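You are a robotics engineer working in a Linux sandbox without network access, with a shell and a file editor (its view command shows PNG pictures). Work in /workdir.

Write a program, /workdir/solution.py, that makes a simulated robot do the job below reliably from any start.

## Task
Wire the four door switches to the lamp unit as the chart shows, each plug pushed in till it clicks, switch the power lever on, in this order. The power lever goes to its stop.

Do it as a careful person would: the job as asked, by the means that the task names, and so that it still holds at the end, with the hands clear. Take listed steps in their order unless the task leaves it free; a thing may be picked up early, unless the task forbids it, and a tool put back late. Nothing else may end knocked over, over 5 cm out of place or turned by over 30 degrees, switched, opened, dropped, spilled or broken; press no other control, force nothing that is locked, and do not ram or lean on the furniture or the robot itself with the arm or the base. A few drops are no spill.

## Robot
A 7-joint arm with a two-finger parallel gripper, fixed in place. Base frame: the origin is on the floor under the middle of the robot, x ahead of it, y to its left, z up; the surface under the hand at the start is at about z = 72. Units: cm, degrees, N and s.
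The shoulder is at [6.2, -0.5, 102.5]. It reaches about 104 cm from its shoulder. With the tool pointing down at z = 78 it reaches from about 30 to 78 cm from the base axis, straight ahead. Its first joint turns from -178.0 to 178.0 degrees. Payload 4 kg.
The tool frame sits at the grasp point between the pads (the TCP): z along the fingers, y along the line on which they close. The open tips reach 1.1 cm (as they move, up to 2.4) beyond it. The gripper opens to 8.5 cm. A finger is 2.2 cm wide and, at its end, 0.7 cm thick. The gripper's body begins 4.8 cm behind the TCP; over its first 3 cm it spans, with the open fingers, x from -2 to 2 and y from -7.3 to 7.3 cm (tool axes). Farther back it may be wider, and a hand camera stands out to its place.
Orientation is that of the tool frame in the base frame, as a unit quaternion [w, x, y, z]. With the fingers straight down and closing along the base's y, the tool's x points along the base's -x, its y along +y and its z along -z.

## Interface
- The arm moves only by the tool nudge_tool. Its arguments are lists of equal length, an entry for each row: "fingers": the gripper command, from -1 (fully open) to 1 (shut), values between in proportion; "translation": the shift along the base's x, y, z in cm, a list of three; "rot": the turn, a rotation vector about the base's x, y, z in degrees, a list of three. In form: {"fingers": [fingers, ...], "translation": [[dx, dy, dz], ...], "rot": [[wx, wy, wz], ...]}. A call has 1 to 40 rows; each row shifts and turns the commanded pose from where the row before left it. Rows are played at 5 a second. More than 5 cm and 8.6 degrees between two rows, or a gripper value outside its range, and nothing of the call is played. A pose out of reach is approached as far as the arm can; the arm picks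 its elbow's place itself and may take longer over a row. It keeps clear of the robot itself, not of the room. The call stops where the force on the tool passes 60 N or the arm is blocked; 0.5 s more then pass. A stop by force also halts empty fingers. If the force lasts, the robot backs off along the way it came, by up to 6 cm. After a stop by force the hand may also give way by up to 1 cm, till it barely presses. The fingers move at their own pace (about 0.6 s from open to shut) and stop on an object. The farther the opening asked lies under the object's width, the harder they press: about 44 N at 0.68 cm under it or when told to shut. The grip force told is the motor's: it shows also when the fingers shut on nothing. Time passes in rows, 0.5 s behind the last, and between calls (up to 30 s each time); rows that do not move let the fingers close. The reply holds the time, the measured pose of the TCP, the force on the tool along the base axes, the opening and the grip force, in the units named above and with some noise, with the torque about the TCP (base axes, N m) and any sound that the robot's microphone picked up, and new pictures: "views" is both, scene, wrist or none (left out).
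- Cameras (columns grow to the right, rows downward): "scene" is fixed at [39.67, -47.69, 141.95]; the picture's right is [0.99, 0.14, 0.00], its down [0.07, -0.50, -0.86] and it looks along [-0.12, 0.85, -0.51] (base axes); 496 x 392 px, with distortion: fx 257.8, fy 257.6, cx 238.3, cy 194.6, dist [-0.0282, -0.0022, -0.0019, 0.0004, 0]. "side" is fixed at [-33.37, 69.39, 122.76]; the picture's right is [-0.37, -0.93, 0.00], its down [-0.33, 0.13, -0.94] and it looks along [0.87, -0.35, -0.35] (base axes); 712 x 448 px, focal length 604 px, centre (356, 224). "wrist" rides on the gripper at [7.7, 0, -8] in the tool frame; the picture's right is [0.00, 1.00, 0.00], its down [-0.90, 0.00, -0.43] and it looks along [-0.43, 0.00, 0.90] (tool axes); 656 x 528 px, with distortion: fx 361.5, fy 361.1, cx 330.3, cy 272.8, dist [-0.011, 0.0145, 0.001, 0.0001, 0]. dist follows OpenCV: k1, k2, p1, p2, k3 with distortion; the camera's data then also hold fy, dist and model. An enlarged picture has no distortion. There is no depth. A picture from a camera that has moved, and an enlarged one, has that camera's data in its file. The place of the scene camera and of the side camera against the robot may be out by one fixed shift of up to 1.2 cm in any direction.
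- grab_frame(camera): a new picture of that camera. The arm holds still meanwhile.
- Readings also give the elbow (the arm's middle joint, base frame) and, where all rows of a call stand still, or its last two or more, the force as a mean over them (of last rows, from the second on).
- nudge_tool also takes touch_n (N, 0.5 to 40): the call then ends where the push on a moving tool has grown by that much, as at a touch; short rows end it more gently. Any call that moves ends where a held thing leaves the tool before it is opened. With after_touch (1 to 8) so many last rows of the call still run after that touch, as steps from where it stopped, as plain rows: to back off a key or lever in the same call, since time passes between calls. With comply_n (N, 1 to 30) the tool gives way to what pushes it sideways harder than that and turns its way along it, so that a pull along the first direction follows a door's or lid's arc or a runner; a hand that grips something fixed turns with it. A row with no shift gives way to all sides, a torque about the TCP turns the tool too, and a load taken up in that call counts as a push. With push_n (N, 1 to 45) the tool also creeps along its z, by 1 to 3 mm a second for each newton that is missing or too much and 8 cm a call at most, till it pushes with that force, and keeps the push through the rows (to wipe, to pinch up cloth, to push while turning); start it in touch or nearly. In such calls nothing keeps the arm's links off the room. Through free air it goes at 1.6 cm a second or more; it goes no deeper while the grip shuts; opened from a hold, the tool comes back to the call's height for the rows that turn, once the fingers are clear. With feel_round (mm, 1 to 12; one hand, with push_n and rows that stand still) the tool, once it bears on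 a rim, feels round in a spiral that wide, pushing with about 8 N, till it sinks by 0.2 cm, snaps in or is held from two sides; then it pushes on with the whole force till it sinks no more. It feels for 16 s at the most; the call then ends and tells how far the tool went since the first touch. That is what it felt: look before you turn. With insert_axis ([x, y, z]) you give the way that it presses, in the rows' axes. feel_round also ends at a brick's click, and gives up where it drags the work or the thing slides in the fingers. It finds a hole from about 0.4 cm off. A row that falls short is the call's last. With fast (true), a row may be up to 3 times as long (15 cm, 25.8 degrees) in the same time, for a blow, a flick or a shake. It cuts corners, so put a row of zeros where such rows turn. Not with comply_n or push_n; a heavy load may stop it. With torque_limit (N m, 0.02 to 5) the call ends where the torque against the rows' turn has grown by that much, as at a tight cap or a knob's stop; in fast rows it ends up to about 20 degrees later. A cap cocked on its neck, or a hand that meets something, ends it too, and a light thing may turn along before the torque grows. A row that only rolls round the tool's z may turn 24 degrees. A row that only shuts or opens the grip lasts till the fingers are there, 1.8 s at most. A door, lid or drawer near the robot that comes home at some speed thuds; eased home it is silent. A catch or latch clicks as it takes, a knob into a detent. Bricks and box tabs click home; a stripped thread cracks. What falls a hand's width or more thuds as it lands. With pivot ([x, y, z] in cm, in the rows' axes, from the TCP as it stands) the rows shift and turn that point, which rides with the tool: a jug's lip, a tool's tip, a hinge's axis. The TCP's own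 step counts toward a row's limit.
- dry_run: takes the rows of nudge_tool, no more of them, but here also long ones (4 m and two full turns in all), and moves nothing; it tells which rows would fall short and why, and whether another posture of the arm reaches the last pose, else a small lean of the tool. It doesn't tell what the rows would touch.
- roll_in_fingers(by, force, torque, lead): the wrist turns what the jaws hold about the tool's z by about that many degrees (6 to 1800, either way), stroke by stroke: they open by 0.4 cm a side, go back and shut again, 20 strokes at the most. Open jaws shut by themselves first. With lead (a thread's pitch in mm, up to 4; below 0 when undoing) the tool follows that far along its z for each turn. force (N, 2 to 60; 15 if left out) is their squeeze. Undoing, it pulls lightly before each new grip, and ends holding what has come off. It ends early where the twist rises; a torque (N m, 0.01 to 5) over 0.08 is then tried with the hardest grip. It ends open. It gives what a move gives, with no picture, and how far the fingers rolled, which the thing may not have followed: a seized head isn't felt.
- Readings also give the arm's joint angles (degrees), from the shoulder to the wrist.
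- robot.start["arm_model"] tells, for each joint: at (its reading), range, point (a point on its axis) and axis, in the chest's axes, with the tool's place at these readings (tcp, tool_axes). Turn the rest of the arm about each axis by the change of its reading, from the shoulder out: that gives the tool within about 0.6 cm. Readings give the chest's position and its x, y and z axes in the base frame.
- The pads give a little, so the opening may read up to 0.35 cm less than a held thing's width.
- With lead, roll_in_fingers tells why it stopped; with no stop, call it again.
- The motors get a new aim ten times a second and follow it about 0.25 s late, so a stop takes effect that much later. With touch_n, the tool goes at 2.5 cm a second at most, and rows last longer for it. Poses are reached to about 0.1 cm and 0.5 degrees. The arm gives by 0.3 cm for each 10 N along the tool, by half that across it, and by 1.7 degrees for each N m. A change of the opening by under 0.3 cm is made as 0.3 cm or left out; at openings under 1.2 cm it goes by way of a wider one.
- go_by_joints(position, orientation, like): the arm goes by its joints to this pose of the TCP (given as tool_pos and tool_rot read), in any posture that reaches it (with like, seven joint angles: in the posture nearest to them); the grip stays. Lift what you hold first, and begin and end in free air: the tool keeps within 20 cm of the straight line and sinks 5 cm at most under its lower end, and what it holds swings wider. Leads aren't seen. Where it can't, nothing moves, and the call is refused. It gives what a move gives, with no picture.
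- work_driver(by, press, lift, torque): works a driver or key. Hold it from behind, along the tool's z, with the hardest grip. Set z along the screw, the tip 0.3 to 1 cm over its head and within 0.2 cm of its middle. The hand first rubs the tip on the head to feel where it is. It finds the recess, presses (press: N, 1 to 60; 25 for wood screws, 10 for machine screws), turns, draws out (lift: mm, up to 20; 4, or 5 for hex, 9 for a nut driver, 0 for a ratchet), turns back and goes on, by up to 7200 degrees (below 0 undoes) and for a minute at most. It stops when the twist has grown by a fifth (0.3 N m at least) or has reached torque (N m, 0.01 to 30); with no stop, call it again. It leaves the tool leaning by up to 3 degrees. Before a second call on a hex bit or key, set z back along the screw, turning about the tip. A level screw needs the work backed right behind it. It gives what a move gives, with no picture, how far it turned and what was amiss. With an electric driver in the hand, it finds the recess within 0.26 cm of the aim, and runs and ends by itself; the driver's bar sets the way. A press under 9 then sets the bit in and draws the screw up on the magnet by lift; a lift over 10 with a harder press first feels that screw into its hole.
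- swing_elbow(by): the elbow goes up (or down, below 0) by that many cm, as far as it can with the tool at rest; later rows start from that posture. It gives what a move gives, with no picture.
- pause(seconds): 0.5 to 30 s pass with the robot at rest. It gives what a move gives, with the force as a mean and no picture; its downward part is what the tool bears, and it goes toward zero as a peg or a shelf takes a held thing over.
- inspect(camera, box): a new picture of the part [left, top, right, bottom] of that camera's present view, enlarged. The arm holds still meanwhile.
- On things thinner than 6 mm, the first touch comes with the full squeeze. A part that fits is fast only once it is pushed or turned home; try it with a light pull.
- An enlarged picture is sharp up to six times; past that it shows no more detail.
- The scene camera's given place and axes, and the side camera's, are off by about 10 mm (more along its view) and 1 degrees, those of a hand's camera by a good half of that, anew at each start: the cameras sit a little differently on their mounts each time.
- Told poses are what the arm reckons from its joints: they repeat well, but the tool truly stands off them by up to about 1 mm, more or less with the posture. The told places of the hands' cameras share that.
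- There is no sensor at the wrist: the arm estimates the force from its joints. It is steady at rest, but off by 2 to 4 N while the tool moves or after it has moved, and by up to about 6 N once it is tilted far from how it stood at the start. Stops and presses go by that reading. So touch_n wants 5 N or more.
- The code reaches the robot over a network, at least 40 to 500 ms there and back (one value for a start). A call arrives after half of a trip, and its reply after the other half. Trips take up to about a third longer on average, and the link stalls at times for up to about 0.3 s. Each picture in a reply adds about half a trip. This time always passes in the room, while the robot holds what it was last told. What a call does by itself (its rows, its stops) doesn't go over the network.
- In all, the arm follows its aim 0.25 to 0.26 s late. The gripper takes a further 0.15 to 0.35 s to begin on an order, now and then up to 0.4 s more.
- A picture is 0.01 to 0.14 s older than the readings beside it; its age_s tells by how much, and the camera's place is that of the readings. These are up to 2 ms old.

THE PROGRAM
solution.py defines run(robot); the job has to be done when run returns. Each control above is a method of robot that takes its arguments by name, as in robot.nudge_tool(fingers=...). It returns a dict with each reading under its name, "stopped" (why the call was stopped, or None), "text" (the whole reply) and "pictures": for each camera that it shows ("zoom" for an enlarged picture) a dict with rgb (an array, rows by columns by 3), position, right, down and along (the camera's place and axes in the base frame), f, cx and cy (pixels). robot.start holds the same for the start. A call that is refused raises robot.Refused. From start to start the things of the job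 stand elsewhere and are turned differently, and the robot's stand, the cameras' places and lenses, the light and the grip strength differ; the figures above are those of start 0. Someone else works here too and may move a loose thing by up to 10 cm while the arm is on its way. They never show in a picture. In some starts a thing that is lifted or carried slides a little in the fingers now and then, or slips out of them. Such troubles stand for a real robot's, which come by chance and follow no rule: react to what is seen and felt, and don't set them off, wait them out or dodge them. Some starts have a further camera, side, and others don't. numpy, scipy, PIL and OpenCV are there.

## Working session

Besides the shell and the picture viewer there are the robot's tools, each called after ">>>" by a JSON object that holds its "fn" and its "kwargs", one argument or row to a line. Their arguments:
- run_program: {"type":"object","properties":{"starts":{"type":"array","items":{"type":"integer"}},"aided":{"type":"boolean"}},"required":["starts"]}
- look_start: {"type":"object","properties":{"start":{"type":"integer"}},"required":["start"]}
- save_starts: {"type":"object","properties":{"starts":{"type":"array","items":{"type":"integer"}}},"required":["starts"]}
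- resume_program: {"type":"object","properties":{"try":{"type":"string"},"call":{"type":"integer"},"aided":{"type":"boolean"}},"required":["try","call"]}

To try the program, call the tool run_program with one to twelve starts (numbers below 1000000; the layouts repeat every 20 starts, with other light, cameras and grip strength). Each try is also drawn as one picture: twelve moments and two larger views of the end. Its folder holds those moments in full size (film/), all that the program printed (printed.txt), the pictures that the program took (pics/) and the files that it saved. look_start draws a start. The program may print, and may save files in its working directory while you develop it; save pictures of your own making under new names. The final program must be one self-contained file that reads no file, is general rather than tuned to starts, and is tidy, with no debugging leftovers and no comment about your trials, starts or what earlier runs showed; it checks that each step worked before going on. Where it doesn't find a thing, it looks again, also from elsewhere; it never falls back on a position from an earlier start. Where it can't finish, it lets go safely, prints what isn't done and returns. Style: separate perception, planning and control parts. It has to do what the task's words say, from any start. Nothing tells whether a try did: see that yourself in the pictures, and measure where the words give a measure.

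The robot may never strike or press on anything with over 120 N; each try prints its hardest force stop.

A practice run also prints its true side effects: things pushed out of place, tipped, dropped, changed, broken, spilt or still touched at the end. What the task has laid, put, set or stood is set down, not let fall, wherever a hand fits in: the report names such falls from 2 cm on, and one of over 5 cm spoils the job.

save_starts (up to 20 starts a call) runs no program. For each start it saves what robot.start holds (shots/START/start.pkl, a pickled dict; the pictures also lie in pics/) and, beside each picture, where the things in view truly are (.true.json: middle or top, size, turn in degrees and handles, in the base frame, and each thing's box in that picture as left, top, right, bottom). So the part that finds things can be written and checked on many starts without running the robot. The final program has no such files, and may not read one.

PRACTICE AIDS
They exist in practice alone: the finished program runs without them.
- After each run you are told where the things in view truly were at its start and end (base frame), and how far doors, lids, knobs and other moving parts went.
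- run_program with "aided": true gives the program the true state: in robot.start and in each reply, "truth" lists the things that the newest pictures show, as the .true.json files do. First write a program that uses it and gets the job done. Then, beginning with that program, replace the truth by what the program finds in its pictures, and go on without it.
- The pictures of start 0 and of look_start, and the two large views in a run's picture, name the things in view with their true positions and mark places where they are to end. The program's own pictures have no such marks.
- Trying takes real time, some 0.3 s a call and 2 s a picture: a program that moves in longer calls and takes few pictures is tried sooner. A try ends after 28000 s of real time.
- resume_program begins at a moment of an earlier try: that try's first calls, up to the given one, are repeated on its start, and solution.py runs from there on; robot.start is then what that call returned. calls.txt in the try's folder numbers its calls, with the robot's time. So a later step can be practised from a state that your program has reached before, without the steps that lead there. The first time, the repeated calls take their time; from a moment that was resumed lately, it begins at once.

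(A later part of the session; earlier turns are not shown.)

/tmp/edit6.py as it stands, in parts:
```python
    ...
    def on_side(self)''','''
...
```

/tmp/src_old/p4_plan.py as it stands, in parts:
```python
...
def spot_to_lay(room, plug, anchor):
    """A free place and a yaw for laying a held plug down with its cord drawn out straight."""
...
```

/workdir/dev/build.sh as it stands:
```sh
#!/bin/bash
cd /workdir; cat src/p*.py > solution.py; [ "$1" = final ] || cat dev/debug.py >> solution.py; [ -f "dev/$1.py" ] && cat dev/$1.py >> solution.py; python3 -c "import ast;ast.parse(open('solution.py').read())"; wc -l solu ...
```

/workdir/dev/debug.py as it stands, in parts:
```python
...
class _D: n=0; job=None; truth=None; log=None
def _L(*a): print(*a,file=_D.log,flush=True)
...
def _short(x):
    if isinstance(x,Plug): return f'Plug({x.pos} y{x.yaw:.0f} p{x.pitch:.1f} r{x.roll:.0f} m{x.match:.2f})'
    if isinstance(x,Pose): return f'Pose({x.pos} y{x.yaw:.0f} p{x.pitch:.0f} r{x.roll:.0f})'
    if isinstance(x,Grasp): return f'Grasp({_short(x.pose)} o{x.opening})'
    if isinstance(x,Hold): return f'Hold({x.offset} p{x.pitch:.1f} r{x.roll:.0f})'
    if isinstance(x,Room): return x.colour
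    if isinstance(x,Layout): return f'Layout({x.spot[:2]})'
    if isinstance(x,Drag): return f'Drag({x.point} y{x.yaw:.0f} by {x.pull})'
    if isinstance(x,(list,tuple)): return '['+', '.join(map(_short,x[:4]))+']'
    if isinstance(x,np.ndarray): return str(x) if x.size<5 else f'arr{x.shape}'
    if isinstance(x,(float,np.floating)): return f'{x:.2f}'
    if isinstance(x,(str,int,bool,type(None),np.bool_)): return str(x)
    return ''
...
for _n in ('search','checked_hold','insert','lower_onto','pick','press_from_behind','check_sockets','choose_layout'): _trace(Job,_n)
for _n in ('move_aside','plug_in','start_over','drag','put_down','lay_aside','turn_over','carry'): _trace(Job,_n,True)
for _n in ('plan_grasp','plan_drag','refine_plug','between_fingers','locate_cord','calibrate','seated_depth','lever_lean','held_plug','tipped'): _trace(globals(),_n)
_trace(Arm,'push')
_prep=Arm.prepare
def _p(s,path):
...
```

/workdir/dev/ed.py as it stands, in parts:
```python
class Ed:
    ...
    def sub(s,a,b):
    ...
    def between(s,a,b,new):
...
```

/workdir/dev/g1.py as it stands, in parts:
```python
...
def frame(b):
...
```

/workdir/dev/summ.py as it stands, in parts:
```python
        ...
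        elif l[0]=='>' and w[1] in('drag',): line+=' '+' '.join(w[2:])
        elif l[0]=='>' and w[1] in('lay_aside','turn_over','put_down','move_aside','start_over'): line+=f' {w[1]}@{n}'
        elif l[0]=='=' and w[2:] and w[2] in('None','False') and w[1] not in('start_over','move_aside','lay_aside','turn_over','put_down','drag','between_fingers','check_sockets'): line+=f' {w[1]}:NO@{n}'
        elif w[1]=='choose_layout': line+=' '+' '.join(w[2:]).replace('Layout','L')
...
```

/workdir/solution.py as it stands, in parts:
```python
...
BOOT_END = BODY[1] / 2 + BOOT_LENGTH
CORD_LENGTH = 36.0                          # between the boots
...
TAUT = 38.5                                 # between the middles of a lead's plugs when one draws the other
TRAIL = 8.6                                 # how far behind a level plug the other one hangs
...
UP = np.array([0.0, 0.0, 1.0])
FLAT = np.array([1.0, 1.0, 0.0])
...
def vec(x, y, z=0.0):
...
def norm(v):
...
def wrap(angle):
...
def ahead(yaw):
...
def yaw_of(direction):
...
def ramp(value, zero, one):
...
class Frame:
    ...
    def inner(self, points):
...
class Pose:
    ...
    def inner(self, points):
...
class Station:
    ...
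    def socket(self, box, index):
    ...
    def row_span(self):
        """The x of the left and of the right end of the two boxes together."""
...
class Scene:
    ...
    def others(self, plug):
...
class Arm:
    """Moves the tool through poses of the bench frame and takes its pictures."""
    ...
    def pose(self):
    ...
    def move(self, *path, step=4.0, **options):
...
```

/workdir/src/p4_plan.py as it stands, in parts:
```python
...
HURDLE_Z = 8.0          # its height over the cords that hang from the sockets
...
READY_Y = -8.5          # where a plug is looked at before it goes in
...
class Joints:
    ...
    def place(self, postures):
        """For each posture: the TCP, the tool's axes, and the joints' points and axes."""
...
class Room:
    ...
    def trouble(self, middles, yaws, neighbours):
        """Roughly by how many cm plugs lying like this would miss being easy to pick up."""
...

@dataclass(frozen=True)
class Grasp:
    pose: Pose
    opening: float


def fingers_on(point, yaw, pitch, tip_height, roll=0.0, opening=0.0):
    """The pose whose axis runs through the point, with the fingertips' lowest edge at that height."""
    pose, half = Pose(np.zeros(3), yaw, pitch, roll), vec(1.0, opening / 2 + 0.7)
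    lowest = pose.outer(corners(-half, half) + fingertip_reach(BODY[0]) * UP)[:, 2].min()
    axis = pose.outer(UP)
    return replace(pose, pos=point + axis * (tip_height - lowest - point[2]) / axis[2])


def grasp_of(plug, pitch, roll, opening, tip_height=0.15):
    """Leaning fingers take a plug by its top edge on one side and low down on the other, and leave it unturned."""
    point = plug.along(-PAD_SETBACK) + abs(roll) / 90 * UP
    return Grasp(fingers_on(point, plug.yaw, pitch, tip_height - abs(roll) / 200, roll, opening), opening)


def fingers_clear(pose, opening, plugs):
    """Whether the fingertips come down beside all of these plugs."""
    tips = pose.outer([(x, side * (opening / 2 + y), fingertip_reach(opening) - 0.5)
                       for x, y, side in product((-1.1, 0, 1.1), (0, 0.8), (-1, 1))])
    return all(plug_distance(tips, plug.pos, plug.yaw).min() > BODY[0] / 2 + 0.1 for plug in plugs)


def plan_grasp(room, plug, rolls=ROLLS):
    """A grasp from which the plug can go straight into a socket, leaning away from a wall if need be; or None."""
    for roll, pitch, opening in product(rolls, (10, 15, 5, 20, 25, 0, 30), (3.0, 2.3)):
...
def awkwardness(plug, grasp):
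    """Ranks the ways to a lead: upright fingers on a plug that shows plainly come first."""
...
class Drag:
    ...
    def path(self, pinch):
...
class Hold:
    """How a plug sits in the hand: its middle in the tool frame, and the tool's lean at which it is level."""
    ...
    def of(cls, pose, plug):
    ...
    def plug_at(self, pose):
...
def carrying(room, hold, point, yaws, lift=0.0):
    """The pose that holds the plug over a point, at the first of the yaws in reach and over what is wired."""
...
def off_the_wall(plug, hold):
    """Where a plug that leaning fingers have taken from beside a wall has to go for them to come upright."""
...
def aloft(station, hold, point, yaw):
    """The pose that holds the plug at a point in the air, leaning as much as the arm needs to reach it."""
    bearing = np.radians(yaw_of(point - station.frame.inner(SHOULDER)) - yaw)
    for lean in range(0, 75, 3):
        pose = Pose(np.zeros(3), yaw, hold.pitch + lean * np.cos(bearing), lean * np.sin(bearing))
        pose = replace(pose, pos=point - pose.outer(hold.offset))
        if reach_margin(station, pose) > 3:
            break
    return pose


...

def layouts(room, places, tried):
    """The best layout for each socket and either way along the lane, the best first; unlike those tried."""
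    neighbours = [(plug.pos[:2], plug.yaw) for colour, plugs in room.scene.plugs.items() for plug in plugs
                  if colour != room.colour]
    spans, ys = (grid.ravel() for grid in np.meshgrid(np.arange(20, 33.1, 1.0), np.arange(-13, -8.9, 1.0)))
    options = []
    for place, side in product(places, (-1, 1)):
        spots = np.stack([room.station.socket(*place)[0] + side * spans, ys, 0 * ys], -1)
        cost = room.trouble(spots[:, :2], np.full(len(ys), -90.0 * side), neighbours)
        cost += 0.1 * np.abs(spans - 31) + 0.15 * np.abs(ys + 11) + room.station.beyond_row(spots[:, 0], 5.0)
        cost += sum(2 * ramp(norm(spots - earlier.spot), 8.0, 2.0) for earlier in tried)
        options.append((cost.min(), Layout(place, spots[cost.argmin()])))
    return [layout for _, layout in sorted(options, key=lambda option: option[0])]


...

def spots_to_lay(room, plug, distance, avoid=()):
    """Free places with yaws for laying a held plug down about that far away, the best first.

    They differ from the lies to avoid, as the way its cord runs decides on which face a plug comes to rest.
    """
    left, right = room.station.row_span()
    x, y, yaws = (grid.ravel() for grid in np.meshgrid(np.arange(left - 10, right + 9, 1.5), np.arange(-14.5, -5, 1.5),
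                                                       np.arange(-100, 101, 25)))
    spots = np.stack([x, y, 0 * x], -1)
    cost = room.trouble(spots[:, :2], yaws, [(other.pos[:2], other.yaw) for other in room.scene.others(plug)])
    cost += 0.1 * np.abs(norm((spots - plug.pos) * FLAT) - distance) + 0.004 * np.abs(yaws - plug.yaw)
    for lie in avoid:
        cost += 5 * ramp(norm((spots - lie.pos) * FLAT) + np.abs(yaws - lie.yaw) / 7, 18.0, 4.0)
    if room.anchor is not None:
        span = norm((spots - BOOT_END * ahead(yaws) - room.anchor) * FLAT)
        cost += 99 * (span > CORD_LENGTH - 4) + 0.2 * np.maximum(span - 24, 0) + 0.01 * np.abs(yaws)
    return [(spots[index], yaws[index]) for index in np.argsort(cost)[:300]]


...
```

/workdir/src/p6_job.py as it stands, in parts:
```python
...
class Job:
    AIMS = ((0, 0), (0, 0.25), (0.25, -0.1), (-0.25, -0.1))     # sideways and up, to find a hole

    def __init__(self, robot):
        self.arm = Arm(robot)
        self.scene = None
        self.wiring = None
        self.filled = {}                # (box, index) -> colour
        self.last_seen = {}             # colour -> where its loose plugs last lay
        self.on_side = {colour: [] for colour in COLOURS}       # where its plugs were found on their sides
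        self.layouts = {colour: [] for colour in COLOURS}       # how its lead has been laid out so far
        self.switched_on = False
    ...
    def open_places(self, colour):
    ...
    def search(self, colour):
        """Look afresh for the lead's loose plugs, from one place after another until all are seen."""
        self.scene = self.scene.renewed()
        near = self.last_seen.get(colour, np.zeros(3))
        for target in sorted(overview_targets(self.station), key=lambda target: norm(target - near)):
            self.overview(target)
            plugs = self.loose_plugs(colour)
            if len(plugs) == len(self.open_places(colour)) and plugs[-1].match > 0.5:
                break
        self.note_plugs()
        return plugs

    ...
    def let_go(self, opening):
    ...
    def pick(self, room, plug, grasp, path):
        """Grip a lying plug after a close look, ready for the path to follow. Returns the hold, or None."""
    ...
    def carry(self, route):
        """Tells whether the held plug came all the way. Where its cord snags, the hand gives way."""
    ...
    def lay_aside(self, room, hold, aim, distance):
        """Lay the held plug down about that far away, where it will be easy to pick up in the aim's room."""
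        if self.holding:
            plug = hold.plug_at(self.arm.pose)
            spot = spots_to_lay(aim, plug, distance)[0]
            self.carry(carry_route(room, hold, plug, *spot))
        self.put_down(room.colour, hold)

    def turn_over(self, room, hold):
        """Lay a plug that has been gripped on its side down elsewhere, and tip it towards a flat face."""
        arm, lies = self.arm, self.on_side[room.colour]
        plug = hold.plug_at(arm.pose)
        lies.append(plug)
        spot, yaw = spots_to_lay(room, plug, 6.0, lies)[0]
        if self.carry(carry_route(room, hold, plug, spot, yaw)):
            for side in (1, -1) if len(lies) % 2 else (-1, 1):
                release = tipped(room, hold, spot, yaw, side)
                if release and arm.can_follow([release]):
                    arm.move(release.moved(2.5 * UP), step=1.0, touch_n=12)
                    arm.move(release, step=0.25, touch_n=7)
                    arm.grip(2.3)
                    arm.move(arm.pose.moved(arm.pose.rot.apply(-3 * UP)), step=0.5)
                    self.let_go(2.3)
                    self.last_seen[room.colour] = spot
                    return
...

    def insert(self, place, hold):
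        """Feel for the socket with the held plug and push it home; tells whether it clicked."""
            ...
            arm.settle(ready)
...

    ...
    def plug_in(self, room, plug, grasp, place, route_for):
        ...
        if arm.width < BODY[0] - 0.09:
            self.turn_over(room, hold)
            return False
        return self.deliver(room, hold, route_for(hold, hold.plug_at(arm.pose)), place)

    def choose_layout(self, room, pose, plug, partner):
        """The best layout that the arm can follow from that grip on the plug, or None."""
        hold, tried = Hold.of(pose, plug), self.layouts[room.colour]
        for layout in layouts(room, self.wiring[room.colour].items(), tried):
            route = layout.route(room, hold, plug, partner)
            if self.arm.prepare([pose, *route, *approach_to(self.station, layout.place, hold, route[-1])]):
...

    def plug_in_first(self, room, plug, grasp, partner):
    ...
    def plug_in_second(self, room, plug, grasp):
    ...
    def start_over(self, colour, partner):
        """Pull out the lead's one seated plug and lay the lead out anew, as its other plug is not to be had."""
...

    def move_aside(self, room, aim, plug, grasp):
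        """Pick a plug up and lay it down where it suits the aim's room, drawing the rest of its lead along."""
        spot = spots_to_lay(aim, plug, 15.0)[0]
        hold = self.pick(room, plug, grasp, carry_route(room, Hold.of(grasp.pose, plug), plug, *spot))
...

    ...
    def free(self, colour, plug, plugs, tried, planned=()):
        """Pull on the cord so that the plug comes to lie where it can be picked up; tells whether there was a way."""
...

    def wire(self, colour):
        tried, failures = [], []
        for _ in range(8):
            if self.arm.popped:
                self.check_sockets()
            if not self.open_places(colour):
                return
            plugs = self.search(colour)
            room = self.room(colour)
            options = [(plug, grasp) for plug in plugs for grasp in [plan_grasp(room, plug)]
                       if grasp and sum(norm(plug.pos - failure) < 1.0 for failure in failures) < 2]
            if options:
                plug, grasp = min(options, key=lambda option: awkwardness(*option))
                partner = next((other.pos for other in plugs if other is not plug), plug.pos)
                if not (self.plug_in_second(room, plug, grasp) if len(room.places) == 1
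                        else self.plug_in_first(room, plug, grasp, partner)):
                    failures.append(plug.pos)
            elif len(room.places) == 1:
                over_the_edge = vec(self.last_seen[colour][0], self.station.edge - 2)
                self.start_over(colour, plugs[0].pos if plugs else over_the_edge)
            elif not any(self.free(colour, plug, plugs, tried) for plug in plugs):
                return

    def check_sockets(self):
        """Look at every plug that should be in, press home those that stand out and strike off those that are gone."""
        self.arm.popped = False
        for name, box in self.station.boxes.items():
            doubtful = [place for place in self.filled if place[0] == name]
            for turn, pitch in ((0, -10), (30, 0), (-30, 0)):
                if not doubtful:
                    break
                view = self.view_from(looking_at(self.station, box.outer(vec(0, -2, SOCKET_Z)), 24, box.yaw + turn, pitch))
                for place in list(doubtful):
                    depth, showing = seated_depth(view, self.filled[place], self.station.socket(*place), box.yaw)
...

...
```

```bash
cd /workdir && cp -r src dev/src_turnover && python3 - <<'EOF'
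import sys; sys.path.insert(0,'dev')
from ed import Ed
e=Ed('src/p4_plan.py')
e.sub('''hold.pitch + lean * np.cos(bearing), lean * np.sin(bearing))''','''hold.pitch + lean * np.cos(bearing), hold.roll + lean * np.sin(bearing))''')
e.between('''@dataclass(frozen=True)
class Layout:''','''def layouts(''','''@dataclass(frozen=True)
class Layout:
    """Where a lead's first plug goes, and the spot in the lane on which its second plug is to lie meanwhile.

    The twist turns the hanging lead about the vertical, which decides on which face the second plug lands.
    """
    place: tuple
    spot: np.ndarray
    twist: float

    def route(self, room, hold, plug, partner):
        """Hoist the lead over the partner until it hangs free, then lay it out taut along the lane."""
        station, goal = room.station, vec(room.station.socket(*self.place)[0], READY_Y)
        heading, yaw = yaw_of(goal - self.spot), np.clip(plug.yaw, -90, 90)
        way, height = ahead(heading), TAUT + (16 if max(plug.pos[1], partner[1]) > -1 else 9)
        lifted = carrying(room, hold, off_the_wall(plug, hold) * FLAT, [plug.yaw], HURDLE_Z)
        tops = np.array([partner * FLAT + TRAIL * ahead(yaw), self.spot + (TRAIL - 2) * ahead(heading + self.twist)])
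        tops += height * UP
        stops = [*zip(np.linspace(hold.plug_at(lifted).pos + 3 * UP, tops[0], 6), np.linspace(plug.yaw, yaw, 6)),
                 *zip(np.linspace(*tops, 6)[1:], np.linspace(yaw, heading + self.twist, 6)[1:])]
        for rise in np.linspace(78, 14, 9):
            turned = heading + self.twist * ramp(rise, 22, 62)
            arc = TAUT * (np.cos(np.radians(rise)) * way + np.sin(np.radians(rise)) * UP)
            stops.append((self.spot + arc + (TRAIL - 2) * (ahead(turned) - way), turned))
        return ([lifted] + [aloft(station, hold, *stop) for stop in stops]
                + [carrying(room, hold, goal, [station.boxes[self.place[0]].yaw])])


''')
e.sub('def layouts(room, places, tried):','def layouts(room, places, tried, twist):')
e.sub('Layout(place, spots[cost.argmin()])','Layout(place, spots[cost.argmin()], twist)')
e.between('def spots_to_lay(',None,'''def spot_to_lay(room, plug, distance):
    """A free place, and a yaw, for laying a held plug down about that far away."""
    left, right = room.station.row_span()
    x, y, yaws = (grid.ravel() for grid in np.meshgrid(np.arange(left - 10, right + 9, 1.5), np.arange(-14.5, -5, 1.5),
                                                       np.arange(-100, 101, 25)))
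    spots = np.stack([x, y, 0 * x], -1)
    cost = room.trouble(spots[:, :2], yaws, [(other.pos[:2], other.yaw) for other in room.scene.others(plug)])
    cost += 0.1 * np.abs(norm((spots - plug.pos) * FLAT) - distance) + 0.004 * np.abs(yaws - plug.yaw)
    if room.anchor is not None:
        span = norm((spots - BOOT_END * ahead(yaws) - room.anchor) * FLAT)
        cost += 99 * (span > CORD_LENGTH - 4) + 0.2 * np.maximum(span - 24, 0) + 0.01 * np.abs(yaws)
    return spots[cost.argmin()], yaws[cost.argmin()]


''')
e=Ed('src/p6_job.py')
e.sub('''spots_to_lay(aim, plug, distance)[0]''','spot_to_lay(aim, plug, distance)')
e.sub('''spots_to_lay(aim, plug, 15.0)[0]''','spot_to_lay(aim, plug, 15.0)')
e.between('    def turn_over(','    def insert(','')
e.sub('''# sideways and up, to find a hole
''','''# sideways and up, to find a hole
    TWISTS = (0, -50, 50)                                       # to try in turn while plugs land on their sides
''')
e.sub('plugs[-1].match > 0.5','plugs[-1].match > 0.7')
e.sub('''            self.turn_over(room, hold)
            return False
''','''            self.on_side[room.colour].append(plug.pos)
            self.let_go(grasp.opening)
            return False
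''')
e.sub('''        for layout in layouts(room, self.wiring[room.colour].items(), tried):
''','''        twist = self.TWISTS[len(self.on_side[room.colour]) % len(self.TWISTS)]
        for layout in layouts(room, self.wiring[room.colour].items(), tried, twist):
''')
e.sub('''    def move_aside(''','''    def lay_out_anew(self, room, plug, grasp, partner):
        """Lay the lead out by a plug that is of no use for a socket as it lies, to get at its other plug."""
        layout = self.choose_layout(room, grasp.pose, plug, partner)
        hold = layout and self.pick(room, plug, grasp, layout.route(room, Hold.of(grasp.pose, plug), plug, partner))
        if hold:
            self.carry(layout.route(room, hold, plug, partner))
            self.lay_aside(room, hold, room, 4.0)

    def move_aside(''')
e.between('    def wire(','    def check_sockets(','''    def wire(self, colour):
        def times_at(plug, places):
            return sum(norm(plug.pos - place) < 1.2 for place in places)

        def partner_of(plug):
            return next((other.pos for other in plugs if other is not plug), plug.pos)

        tried, failures = [], []
        for _ in range(12):
            if self.arm.popped:
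                self.check_sockets()
            if not self.open_places(colour):
                return
            plugs = self.search(colour)
            room = self.room(colour)
            grasps = [(plug, plan_grasp(room, plug)) for plug in plugs if times_at(plug, failures) < 2]
            grasps = sorted((option for option in grasps if option[1]), key=lambda option: awkwardness(*option))
            flat = [(plug, grasp) for plug, grasp in grasps if not times_at(plug, self.on_side[colour][-2:])]
            if flat:
                plug, grasp = flat[0]
                if not (self.plug_in_second(room, plug, grasp) if len(room.places) == 1
                        else self.plug_in_first(room, plug, grasp, partner_of(plug))):
                    failures.append(plug.pos)
            elif len(room.places) == 1:
                over_the_edge = vec(self.last_seen[colour][0], self.station.edge - 2)
                self.start_over(colour, plugs[0].pos if plugs else over_the_edge)
            elif grasps:
                failures.append(grasps[0][0].pos)
                self.lay_out_anew(room, *grasps[0], partner_of(grasps[0][0]))
            elif not any(self.free(colour, plug, plugs, tried) for plug in plugs):
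                return

''')
e=Ed('dev/debug.py')
e.sub("'lay_aside','turn_over','carry'","'lay_aside','lay_out_anew','carry'")
e.sub(",'held_plug','tipped')",",'held_plug')")
e.sub("return f'Layout({x.spot[:2]})'","return f'Layout({x.spot[:2]} t{x.twist})'")
e.sub('''_prep=Arm.prepare''','''_carry=Job.carry
def _c(s,route):
    z=[p.pos[2] for p in route]
    if max(z)>40 and _D.truth:
        k=int(np.argmax(z[9:]))+9; k=12 if len(route)>20 else k
        s.arm.move(*route[:k],step=2.0,touch_n=14)
        if not s.arm.stopped:
            s.arm.robot.grab_frame(camera='scene')
            T=sorted([t for t in _D.truth if t['name'].endswith('plug') and s.station.frame.inner(t['centre'])[2]>6],key=lambda t:t['centre'][2])
            _L('! TOP',f'r{s.arm.pose.roll:.0f}',*[f"{t['name'][0]}:{wrap(2*(t['yaw']-s.station.frame.yaw-s.arm.pose.yaw))/2:.0f}/{t['tilt']}" for t in T])
            route=route[k:]
    return _carry(s,route)
Job.carry=_c
_prep=Arm.prepare''')
e=Ed('dev/summ.py')
e.sub("('lay_aside','turn_over','put_down'","('lay_aside','lay_out_anew','put_down'")
e.sub("'lay_aside','turn_over','put_down','drag'","'lay_aside','lay_out_anew','put_down','drag'")
EOF
dev/build.sh; grep -n "spots_to_lay\|tipped\|turn_over" solution.py
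```

```text
2137 solution.py
```

>>> {"fn": "run_program", "kwargs": {
  "starts": [60,62,64,65,73,75],
  "aided": true
}}

```text
start 60: the program ran to its end; ended at 981 s after 358 calls; force stops 0; side effects: none; picture: runs/035_start60/film.png
truly, at the start (base frame, cm): green test lead middle [64.9, 34.7, 72.2]; green plug middle [64.3, 46.6, 72.6], turned -9.0 degrees; green plug middle [68.9, 45.9, 72.6], turned -9.0 degrees; red test lead middle [38.9, 42.1, 72.2]; red plug middle [29.3, 49.2, 72.6], turned 52.0 degrees; red plug middle [30.6, 50.3, 72.6], turned 52.0 degrees; white test lead middle [34.1, 35.9, 72.2]; white plug middle [45.7, 33.1, 72.6], turned -121.0 degrees; white plug middle [43.6, 28.5, 72.6], turned -114.0 degrees; yellow test lead middle [35.8, 63.6, 72.3]; yellow plug middle [43.0, 68.2, 72.6], turned -29.0 degrees; yellow plug middle [47.0, 66.0, 72.6], turned -29.0 degrees; power lever middle [50.6, 37.4, 81.1], turned to -22.0 degrees (shut -22.0, open 22.0)
truly, at the end (base frame, cm): green test lead middle [32.2, 38.9, 73.9]; green plug middle [29.2, 54.7, 76.2], turned -45.0 degrees; green plug middle [47.6, 36.3, 76.2], turned -45.0 degrees; red test lead middle [37.2, 35.8, 74.0]; red plug middle [32.0, 51.8, 76.2], turned -45.0 degrees; red plug middle [53.2, 30.6, 76.2], turned -45.0 degrees; white test lead middle [38.0, 40.3, 73.5]; white plug middle [44.8, 39.1, 76.2], turned -45.0 degrees; white plug middle [34.9, 49.0, 76.2], turned -45.0 degrees; yellow test lead middle [37.1, 37.2, 74.8]; yellow plug middle [50.4, 33.4, 76.2], turned -45.0 degrees; yellow plug middle [37.7, 46.2, 76.2], turned -45.0 degrees; power lever middle [51.5, 36.4, 81.1], turned to 22.0 degrees (shut -22.0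, open 22.0); scrap tray middle [67.9, 17.0, 74.0], turned -45.0 degrees; wiring chart middle [65.6, 71.4, 85.3], turned -43.0 degrees
truly, parts that move: power lever turns from -22 (shut) to 22 (open) degrees: -22 at the start, -22 to 22 on the way, 22 at the end
real 651 cpu 73

start 62: the program ran to its end; ended at 808 s after 285 calls; force stops 0; side effects: none; picture: runs/035_start62/film.png
truly, at the start (base frame, cm): green test lead middle [70.7, 26.6, 72.2]; green plug middle [80.2, 32.8, 72.6], turned -58.0 degrees; green plug middle [82.6, 28.8, 72.6], turned -58.0 degrees; red test lead middle [46.9, 38.1, 72.2]; red plug middle [36.7, 42.8, 72.6], turned 67.0 degrees; red plug middle [38.5, 47.0, 72.6], turned 67.0 degrees; white test lead middle [48.8, 27.6, 72.2]; white plug middle [59.5, 22.3, 72.6], turned -127.0 degrees; white plug middle [56.7, 18.7, 72.6], turned -127.0 degrees; yellow test lead middle [26.5, 55.3, 72.2]; yellow plug middle [31.5, 66.1, 72.6], turned -36.0 degrees; yellow plug middle [35.3, 63.4, 72.6], turned -36.0 degrees; power lever middle [57.6, 37.4, 81.1], turned to -22.0 degrees (shut -22.0, open 22.0)
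truly, at the end (base frame, cm): green test lead middle [40.2, 40.6, 74.8]; green plug middle [54.7, 36.3, 76.2], turned -45.0 degrees; green plug middle [36.3, 54.7, 76.2], turned -45.0 degrees; red test lead middle [43.9, 36.1, 74.4]; red plug middle [39.1, 51.8, 76.2], turned -45.0 degrees; red plug middle [60.3, 30.6, 76.2], turned -45.0 degrees; white test lead middle [39.2, 36.4, 73.5]; white plug middle [41.9, 49.0, 76.2], turned -45.0 degrees; white plug middle [51.8, 39.1, 76.2], turned -45.0 degrees; yellow test lead middle [43.5, 32.4, 74.0]; yellow plug middle [44.8, 46.2, 76.2], turned -45.0 degrees; yellow plug middle [57.5, 33.4, 76.2], turned -45.0 degrees; power lever middle [58.6, 36.4, 81.1], turned to 22.0 degrees (shut -22.0, open 22.0); scrap tray middle [75.0, 17.0, 74.0], turned -45.0 degrees; wiring chart middle [72.3, 63.8, 85.3], turned -43.0 degrees
truly, parts that move: power lever turns from -22 (shut) to 22 (open) degrees: -22 at the start, -22 to 22 on the way, 22 at the end
real 617 cpu 46

start 64: the program ran to its end; ended at 1178 s after 390 calls; force stops 0; side effects: none; picture: runs/035_start64/film.png
truly, at the start (base frame, cm): green test lead middle [45.4, 29.0, 72.2]; green plug middle [53.6, 38.0, 72.6], turned -62.0 degrees; green plug middle [55.8, 34.0, 72.6], turned -62.0 degrees; red test lead middle [29.9, 51.4, 72.2]; red plug middle [20.2, 56.6, 72.6], turned 67.0 degrees; red plug middle [22.0, 60.8, 72.6], turned 67.0 degrees; white test lead middle [30.3, 39.1, 72.2]; white plug middle [39.2, 31.2, 72.6], turned -143.0 degrees; white plug middle [35.6, 28.4, 72.6], turned -143.0 degrees; yellow test lead middle [16.8, 67.6, 72.2]; yellow plug middle [22.6, 78.1, 72.6], turned -40.0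 degrees; yellow plug middle [26.1, 75.1, 72.6], turned -40.0 degrees; power lever middle [43.5, 44.5, 81.1], turned to -22.0 degrees (shut -22.0, open 22.0)
truly, at the end (base frame, cm): green test lead middle [25.3, 46.0, 73.9]; green plug middle [22.1, 61.7, 76.2], turned -45.0 degrees; green plug middle [40.5, 43.3, 76.2], turned -45.0 degrees; red test lead middle [29.9, 43.1, 73.8]; red plug middle [25.0, 58.9, 76.2], turned -45.0 degrees; red plug middle [46.2, 37.7, 76.2], turned -45.0 degrees; white test lead middle [29.1, 48.8, 73.4]; white plug middle [37.7, 46.2, 76.2], turned -45.0 degrees; white plug middle [27.8, 56.1, 76.2], turned -45.0 degrees; yellow test lead middle [29.7, 42.9, 74.2]; yellow plug middle [43.4, 40.5, 76.2], turned -45.0 degrees; yellow plug middle [30.6, 53.2, 76.2], turned -45.0 degrees; power lever middle [44.5, 43.5, 81.1], turned to 22.0 degrees (shut -22.0, open 22.0); scrap tray middle [60.8, 24.0, 74.0], turned -45.0 degrees; wiring chart middle [52.5, 77.2, 85.3], turned -41.0 degrees
truly, parts that move: power lever turns from -22 (shut) to 22 (open) degrees: -22 at the start, -22 to 22 on the way, 22 at the end
real 814 cpu 87

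start 65: the program ran to its end; ended at 993 s after 391 calls; force stops 0; side effects: none; picture: runs/035_start65/film.png
truly, at the start (base frame, cm): green test lead middle [65.9, 27.1, 72.2]; green plug middle [70.4, 37.5, 72.6], turned -23.0 degrees; green plug middle [74.6, 35.7, 72.6], turned -23.0 degrees; red test lead middle [29.3, 45.1, 72.2]; red plug middle [24.5, 56.0, 72.6], turned 13.0 degrees; red plug middle [29.0, 57.0, 72.6], turned 13.0 degrees; white test lead middle [43.6, 31.9, 72.2]; white plug middle [52.8, 24.3, 72.6], turned -141.0 degrees; white plug middle [49.2, 21.4, 72.6], turned -141.0 degrees; yellow test lead middle [38.1, 69.9, 72.2]; yellow plug middle [44.1, 79.5, 72.6], turned -31.0 degrees; yellow plug middle [48.1, 77.1, 72.6], turned -31.0 degrees; power lever middle [54.1, 40.9, 81.1], turned to -22.0 degrees (shut -22.0, open 22.0)
truly, at the end (base frame, cm): green test lead middle [36.8, 44.0, 74.9]; green plug middle [51.1, 39.8, 76.2], turned -45.0 degrees; green plug middle [32.7, 58.2, 76.2], turned -45.0 degrees; red test lead middle [42.4, 40.6, 73.7]; red plug middle [56.8, 34.1, 76.2], turned -45.0 degrees; red plug middle [35.6, 55.4, 76.2], turned -45.0 degrees; white test lead middle [35.4, 40.1, 73.6]; white plug middle [38.4, 52.5, 76.2], turned -45.0 degrees; white plug middle [48.3, 42.6, 76.2], turned -45.0 degrees; yellow test lead middle [39.4, 36.7, 74.1]; yellow plug middle [41.2, 49.7, 76.2], turned -45.0 degrees; yellow plug middle [54.0, 37.0, 76.2], turned -45.0 degrees; power lever middle [55.1, 40.0, 81.1], turned to 22.0 degrees (shut -22.0, open 22.0); wiring chart middle [70.4, 63.5, 85.3], turned -45.0 degrees; scrap tray middle [71.4, 20.5, 74.0], turned -45.0 degrees
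truly, parts that move: power lever turns from -22 (shut) to 22 (open) degrees: -22 at the start, -22 to 22 on the way, 22 at the end
real 720 cpu 82

start 73: the program ran to its end; ended at 746 s after 277 calls; force stops 0; side effects: none; picture: runs/035_start73/film.png
truly, at the start (base frame, cm): green test lead middle [69.1, -12.4, 72.2]; green plug middle [81.3, -11.8, 72.6], turned -106.0 degrees; green plug middle [80.0, -16.2, 72.6], turned -106.0 degrees; red test lead middle [57.2, 19.5, 72.3]; red plug middle [53.9, 31.0, 72.6], turned 5.0 degrees; red plug middle [58.5, 31.4, 72.6], turned 5.0 degrees; white test lead middle [57.1, 4.8, 72.2]; white plug middle [56.8, -7.1, 72.6], turned 167.0 degrees; white plug middle [52.3, -6.1, 72.6], turned 167.0 degrees; yellow test lead middle [75.1, 39.2, 72.2]; yellow plug middle [87.2, 40.5, 72.6], turned -103.0 degrees; yellow plug middle [86.2, 36.0, 72.6], turned -103.0 degrees; power lever middle [67.2, 0.7, 81.1], turned to -22.0 degrees (shut -22.0, open 22.0)
truly, at the end (base frame, cm): green test lead middle [55.1, 14.6, 74.3]; green plug middle [64.3, 28.0, 76.1], turned -90.0 degrees; green plug middle [64.3, 2.0, 76.2], turned -90.0 degrees; red test lead middle [56.4, 9.1, 74.4]; red plug middle [64.3, 24.0, 76.2], turned -90.0 degrees; red plug middle [64.3, -6.0, 76.2], turned -90.0 degrees; white test lead middle [53.4, 12.9, 73.5]; white plug middle [64.3, 20.0, 76.2], turned -90.0 degrees; white plug middle [64.3, 6.0, 76.2], turned -90.0 degrees; yellow test lead middle [53.7, 6.6, 74.0]; yellow plug middle [64.3, 16.0, 76.2], turned -90.0 degrees; yellow plug middle [64.3, -2.0, 76.2], turned -90.0 degrees; power lever middle [67.2, -0.7, 81.1], turned to 22.0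 degrees (shut -22.0, open 22.0); scrap tray middle [65.0, -26.0, 74.0], turned -90.0 degrees; wiring chart middle [101.3, 13.4, 85.3], turned -94.0 degrees
truly, parts that move: power lever turns from -22 (shut) to 22 (open) degrees: -22 at the start, -22 to 22 on the way, 22 at the end
real 587 cpu 52

start 75: the program ran to its end; ended at 1107 s after 378 calls; force stops 0; side effects: none; picture: runs/035_start75/film.png
truly, at the start (base frame, cm): green test lead middle [65.8, 35.8, 72.3]; green plug middle [65.5, 47.4, 72.6], turned -43.0 degrees; green plug middle [68.9, 44.3, 72.6], turned -43.0 degrees; red test lead middle [30.8, 39.6, 72.3]; red plug middle [22.1, 47.7, 72.6], turned 36.0 degrees; red plug middle [25.8, 50.5, 72.6], turned 37.0 degrees; white test lead middle [39.1, 36.4, 72.3]; white plug middle [51.0, 37.1, 72.6], turned -98.0 degrees; white plug middle [50.4, 32.5, 72.6], turned -98.0 degrees; yellow test lead middle [34.9, 70.1, 72.2]; yellow plug middle [42.5, 79.2, 72.6], turned -51.0 degrees; yellow plug middle [45.4, 75.7, 72.6], turned -51.0 degrees; power lever middle [54.1, 40.9, 81.1], turned to -22.0 degrees (shut -22.0, open 22.0); round mirror knob middle [15.9, 63.3, 72.8], turned -45.0 degrees
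truly, at the end (base frame, cm): green test lead middle [37.2, 42.2, 74.5]; green plug middle [32.7, 58.2, 76.2], turned -45.0 degrees; green plug middle [51.1, 39.8, 76.2], turned -45.0 degrees; red test lead middle [41.8, 40.7, 73.6]; red plug middle [56.8, 34.2, 76.2], turned -45.0 degrees; red plug middle [35.6, 55.4, 76.2], turned -45.0 degrees; white test lead middle [41.7, 42.3, 73.8]; white plug middle [48.3, 42.6, 76.2], turned -45.0 degrees; white plug middle [38.4, 52.5, 76.2], turned -45.0 degrees; yellow test lead middle [39.9, 36.1, 73.8]; yellow plug middle [41.2, 49.7, 76.2], turned -45.0 degrees; yellow plug middle [54.0, 37.0, 76.2], turned -45.0 degrees; power lever middle [55.1, 40.0, 81.1], turned to 22.0 degrees (shut -22.0, open 22.0); scrap tray middle [71.4, 20.5, 74.0], turned -45.0 degrees; wiring chart middle [76.2, 62.6, 85.3], turned -37.0 degrees
truly, parts that move: power lever turns from -22 (shut) to 22 (open) degrees: -22 at the start, -22 to 22 on the way, 22 at the end
real 766 cpu 72
```

```bash
cd /workdir; python3 dev/summ.py 035_start{60,62,64,65,73,75} | cut -c1-260
```

```text
##### 035_start60
 J@3 ! DRY row_2,_3,_4,_5_(row_2:_joint_7_at_its_end_(1_is_at_t J@16 J@28 J@39 roll-14 move_aside@41 pick:NO@48 J@51
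61 t176 [([-23.3 -4.1] y92 m0.9), ([-23.2 -2.6] y96 m0.9)] plan_grasp:NO@61 plan_grasp:NO@61 red Drag([-19.2 -3.8 0.] y-84 by [-10.2 -12.2 0.])
76 t213 [([-33.2 -17.6] y116 m0.9), ([-23.5 -2.3] y88 m0.9)] plan_grasp:NO@76 red Drag([-16.7 -4.0 0.] y-127 by [-18.1 -10.5 0.]) J@81
94 t267 [([-35.8 -18.8] y72 m0.9), ([-40.0 -9.8] y68 m0.9)] J@97
99 t279 [([-1.6 -4.3] y-76 m0.9), ([0.0 -9.1] y-68 m0.9)] roll8 ! DRY row_9,_10,_11,_12,_13,_14,_15_(row_9:_joint_6,_7_at_ J@102 L([11.0 -11.] t0) white INdoor2 ! TOP r-6 w:-9/3 w:-1/89 OK
122 t384 [([6.0 -10.6] y-100 m0.9)] white INlamp0 J@125 OK
141 t436 [([-35.8 -18.8] y72 m0.9), ([-40.0 -9.8] y68 m0.9)] J@144 L([7.0 -11.] t0) red INdoor1 between_fingers@146 ! TOP r-3 r:-3/2 r:-0/90 OK
166 t550 [([2.1 -10.0] y-72 m0.9)] red INlamp3 OK
184 t597 [([-23.2 19.3] y16 m0.8), ([-27.5 18.0] y12 m0.8)] plan_grasp:NO@184 plan_grasp:NO@184 yellow Drag([-22.5 15.3 0.] y163 by [15.7 -2.7 0.])
201 t642 [([-5.6 16.5] y-12 m0.8), ([-28.9 20.8] y8 m0.7)] L([13.0 -11.] t0) yellow INdoor3 ! TOP r-17 y:-49/18 y:0/87 OK
222 t757 [([7.0 -11.9] y-64 m0.9)] yellow INlamp2 OK
240 t803 [([6.6 20.7] y36 m0.8), ([2.8 18.0] y36 m0.8)] roll8 L([-33. -11.] t0) green INlamp1 ! TOP r25 g:18/2 g:0/82 OK
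262 t912 [([-27.8 -10.4] y72 m0.9)] green INdoor0 OK check_sockets@282
##### 035_start62
 J@3 ! DRY row_2,_3,_4,_5_(row_2:_joint_7_at_its_end_(1_is_at_t J@14 roll-14 move_aside@33 lay_aside@39 put_down@40
46 t117 [([-19.0 -9.] y92 m0.9), ([-35.6 -5.7] y100 m0.8)] move_aside@46 lay_aside@52 put_down@53
59 t151 [([-29.9 -12.9] y80 m0.9), ([-35.6 -5.7] y100 m0.9)]
61 t156 [([10.6 -7.2] y-80 m0.9), ([11.2 -11.8] y-84 m0.9)] J@64 L([11.0 -11.] t0) white INdoor2 ! TOP r-15 w:-2/5 w:-1/87 OK
84 t251 [([6.1 -10.5] y-68 m0.9)] white INlamp0 OK
102 t295 [([-29.8 -12.9] y80 m0.9), ([-35.6 -5.7] y100 m0.9)] L([7.0 -11.] t0) red INdoor1 ! TOP r-12 r:3/10 r:0/90 probes2 OK
127 t406 [([1.8 -11.5] y-60 m0.8)] red INlamp3 OK
143 t448 [([-34.7 4.0] y8 m0.8), ([-39.2 3.3] y8 m0.8)] roll-14 L([13.0 -11.] t0) yellow INdoor3 ! TOP r-29 y:-21/2 y:0/87 OK
164 t555 [([7.9 -10.6] y-68 m0.8)] yellow INlamp2 OK
182 t599 [([18.4 14.2] y-12 m0.9), ([22.9 13.2] y-16 m0.9)] roll-8 plan_grasp:NO@182 ! DRY row_10_(row_10:_the_arm_would_meet_the_robot's_body; J@185 ! DRY row_10_(row_10:_the_arm_would_meet_the_robot's_body; J@186 ! DRY row_10_(row_10:_the_arm_would_meet_the_
209 t742 [([-27.4 -10.8] y104 m0.9)] green INdoor0 OK check_sockets@228
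##### 035_start64
 J@3 J@14 J@21 J@36 roll-8 plan_grasp:NO@38 plan_grasp:NO@38 roll-8 move_aside@38 J@41 lay_aside@47 put_down@48
54 t206 [([-37.3 -14.5] y100 m0.9), ([-27.1 -0.9] y84 m0.7)] plan_grasp:NO@54 plan_grasp:NO@54 red Drag([-22.1 -2.8 0.] y-138 by [-10.3 -6. 0.])
69 t242 [([-37.3 -14.5] y100 m0.8), ([-32.2 -2.8] y28 m0.8)]
71 t248 [([5.1 -10.0] y-96 m0.9), ([4.5 -14.5] y-96 m0.9)] L([-35. -11.] t0) white INlamp0 ! TOP r21 w:19/1 w:-0/81 heldp3.8r1 OK
92 t359 [([-30. -10.3] y104 m0.9)] white INdoor2 between_fingers@94 heldp-7.5r-2 OK
110 t410 [([-32.2 -2.8] y28 m0.9), ([-37.3 -14.5] y100 m0.8)] J@113 L([7. -11.] t0) red INdoor1 ! TOP r-1 r:-9/11 r:-0/94 heldp3.8r-1 OK
135 t528 [([1.6 -11.5] y-60 m0.8)] red INlamp3 OK
153 t578 [([-39.1 10.5] y4 m0.8), ([-34.5 10.9] y4 m0.7)] roll-20 J@156 L([13. -11.] t0) yellow INdoor3 ! TOP r-15 y:-5/3 y:-0/94 heldp3.4r-1 OK J@177
189 t738 [([8.7 -10.2] y-100 m0.5)] yellow INlamp2 pick:NO@191 plug_in:NO@191
   x 2
217 t822 [([8.7 -10.2] y-100 m0.5)] start_over@217 L([-31. -11.] t0) POP@223 ! TOP r19 y:17/2 y:1/81 heldp6.4r0
239 t930 [([-26.1 -10.9] y88 m0.8)] yellow INdoor3 probes2 OK
260 t990 [([10.8 4.2] y-16 m0.9), ([15.1 2.8] y-16 m0.9)] plan_grasp:NO@260 L([-33. -11.] t0) green INlamp1 ! TOP r26 g:32/6 g:0/77 OK
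281 t1102 [([-27.6 -11.1] y64 m0.9)] green INdoor0 OK check_sockets@301
##### 035_start65
 J@3 ! DRY row_2,_3,_4,_5_(row_2:_joint_7_at_its_end_(1_is_at_t J@16 J@30
40 t85 [([-31.8 -8.3] y56 m0.9), ([-29.2 -4.4] y56 m0.9)] L([7. -11.] t0) red INdoor1 ! TOP r-12 r:-5/3 r:-0/90 OK
61 t182 [([2.8 -10.2] y-100 m0.9)] red INlamp3 pick:NO@63 plug_in:NO@63
   x 2
69 t203 [([2.8 -10.2] y-100 m0.9)] start_over@69 J@72 L([-25. -11.] t0) POP@78 ! TOP r15 r:11/2 r:1/88
94 t303 [([-19.9 -10.5] y100 m0.9)] red INdoor1 J@97 OK
115 t351 [([9.6 -10.2] y-96 m0.9), ([9. -14.9] y-96 m0.9)] L([13. -11.] t0) white INdoor2 ! TOP r-15 w:-1/4 w:-0/88 OK
137 t438 [([7.9 -10.4] y-76 m0.9)] white INlamp0 OK
163 t505 [([-34.9 21.8] y16 m0.7), ([-30.3 22.8] y12 m0.6)] plan_grasp:NO@163 plan_grasp:NO@163 yellow Drag([-35.5 7.4 0.] y173 by [-0. -21. 0.]) ! DRY row_7_(row_7:_the_arm_would_meet_the_robot's_body;_s J@168
181 t555 [([-31.5 2.0] y8 m0.9), ([-32.7 0.3] y8 m0.9)] plan_grasp:NO@181 plan_grasp:NO@181 yellow Drag([-31.0 -3.5 0.] y169 by [-0. -6. 0.])
   x 3
224 t634 [([-31.5 0.0] y12 m0.9), ([-32.7 -3.5] y4 m0.8)] plan_grasp:NO@224 ! DRY row_9,_10,_11,_12,_13,_14,_15_(row_9:_joint_7_at_its J@227 L([13. -11.] t0) yellow INdoor3 ! TOP r-24 y:-26/8 y:-1/87 OK
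247 t760 [([7.2 -10.8] y-60 m0.9)] yellow INlamp2 OK
265 t802 [([13.5 10.8] y20 m0.9), ([17.8 12.5] y20 m0.8)] roll-8 ! DRY row_10,_11_(row_10:_the_arm_would_meet_the_robot's_b J@268 ! DRY row_10,_11_(row_10:_the_arm_would_meet_the_robot's_b J@269 L([-33. -11.] t0) green INlamp1 ! TOP r29 g:20/7 g:0/82 OK
289 t933 [([-27.7 -10.7] y104 m0.9)] green INdoor0 heldp-4.1r-0 OK check_sockets@307
##### 035_start73
 J@5
33 t79 [([6.5 -8.0] y-104 m0.9), ([5.5 -12.5] y-104 m0.9)] J@36 L([10.9 -11.] t0) white INdoor2 ! TOP r-9 w:1/3 w:-1/94 heldp4.5r-1 OK
57 t178 [([6.1 -10.4] y-68 m0.9)] white INlamp0 OK
73 t221 [([-30.4 -11.0] y96 m0.8), ([-30.7 -6.4] y96 m0.8)] L([6.9 -11.] t0) red INdoor1 ! TOP r-6 r:-2/2 r:-0/91 OK
94 t324 [([2.0 -10.9] y-68 m0.8)] red INlamp3 OK
112 t370 [([-40.6 21.7] y-8 m0.8), ([-36.1 20.7] y-12 m0.8)] plan_grasp:NO@112 roll14 L([12.9 -11.] t0) yellow INdoor3 ! DRY row_8_(row_8:_joint_4_at_its_end_(1_is_at_the_should ! DRY row_8_(row_8:_joint_4_at_its_end_(1_is_at_the_should ! NOPOSTURE pick:NO@112
114 t378 [([-36.1 20.5] y-12 m0.7), ([-40.6 21.6] y-12 m0.7)] roll14 plan_grasp:NO@114 L([-31. -11.] t0) yellow INlamp2 ! DRY row_8_(row_8:_joint_4_at_its_end_(1_is_at_the_should ! DRY row_8_(row_8:_joint_4_at_its_end_(1_is_at_the_should ! NOPOSTURE pick:NO@11
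116 t383 [([-36.1 20.5] y-12 m0.7), ([-40.6 21.6] y-12 m0.7)] plan_grasp:NO@116 yellow Drag([-36.7 4.5 0.] y163 by [7.1 -19.7 0.])
131 t413 [([-38.1 1.6] y8 m0.9), ([-32.8 0.3] y4 m0.9)] roll-14 L([12.9 -11.] t0) yellow INdoor3 ! TOP r-21 y:-5/6 y:-0/89 OK
152 t520 [([7.9 -10.4] y-76 m0.8)] yellow INlamp2 OK
170 t563 [([16.0 14.4] y-16 m0.9), ([11.5 15.7] y-16 m0.8)] roll20 J@173 L([-33. -11.] t0) green INlamp1 ! TOP r30 g:41/6 g:1/79 OK
194 t677 [([-26.8 -10.7] y68 m0.9)] green INdoor0 OK check_sockets@215
##### 035_start75
 J@3 ! DRY row_2,_3,_4,_5_(row_2:_joint_7_at_its_end_(1_is_at_t J@14 J@28
38 t106 [([2.1 -6.6] y-52 m0.9), ([-0.7 -3.0] y-52 m0.9)] roll8 L([11. -11.] t0) white INdoor2 ! TOP r-12 w:-18/10 w:-0/89 OK
60 t200 [([11.5 -11.1] y-88 m0.9)] white INlamp0 heldp-15.8r-1 OK
79 t257 [([-17.7 -9.7] y-92 m0.8), ([-16.8 -8.2] y96 m0.7)] plan_grasp:NO@79 plan_grasp:NO@79 plan_drag:NO@81 red Drag([-0.6 -8.3 0.] y-91 by [15.7 2.7 0.])
96 t300 [([-0.7 -4.8] y88 m0.8), ([-1.6 -9.6] y100 m0.7)] roll-8 L([7. -11.] t0) red INdoor1 plug_in:NO@104
106 t326 [([-0.9 -4.8] y88 m0.8), ([-1.8 -9.7] y100 m0.7)] roll-8 J@109 L([-27. -11.] t-50) red INlamp3 J@112 plug_in:NO@120
122 t382 [([-0.7 -4.8] y88 m0.8), ([-1.6 -9.7] y100 m0.7)] roll-8 lay_out_anew@122 J@125 L([0. -11.] t50) ! TOP r-6 r:79/3 r:-47/84 lay_aside@135 put_down@136 J@143
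145 t482 [([-3.4 -12.4] y-52 m0.8), ([-29.2 -8.7] y-4 m0.8)] L([8. -11.] t50) red INdoor1 J@150 ! TOP r-6 r:-5/15 r:-1/81 OK
172 t621 [([3.9 -13.3] y-104 m0.9)] red INlamp3 OK
190 t675 [([-36.1 20.5] y-4 m0.7), ([-31.5 19.9] y-4 m0.7)] roll8 plan_grasp:NO@190 J@193 L([13. -11.] t0) yellow INdoor3 ! TOP r-27 y:-22/3 y:-1/86 OK
215 t800 [([7.6 -10.5] y-68 m0.8)] yellow INlamp2 OK J@233
235 t870 [([2.7 14.2] y4 m0.8), ([7.3 14.5] y4 m0.8)] plan_grasp:NO@235 plan_grasp:NO@235 plan_drag:NO@237 green Drag([14.3 6.6 0.] y-120 by [-0. -21. 0.])
252 t918 [([9. -6.1] y20 m0.9), ([11.4 4.4] y-36 m0.9)] plan_grasp:NO@252 L([-33. -11.] t0) green INlamp1 ! TOP r29 g:-16/30 g:0/82 probes2 OK
277 t1035 [([-25.6 -12.6] y44 m0.9)] green INdoor0 OK check_sockets@296
```

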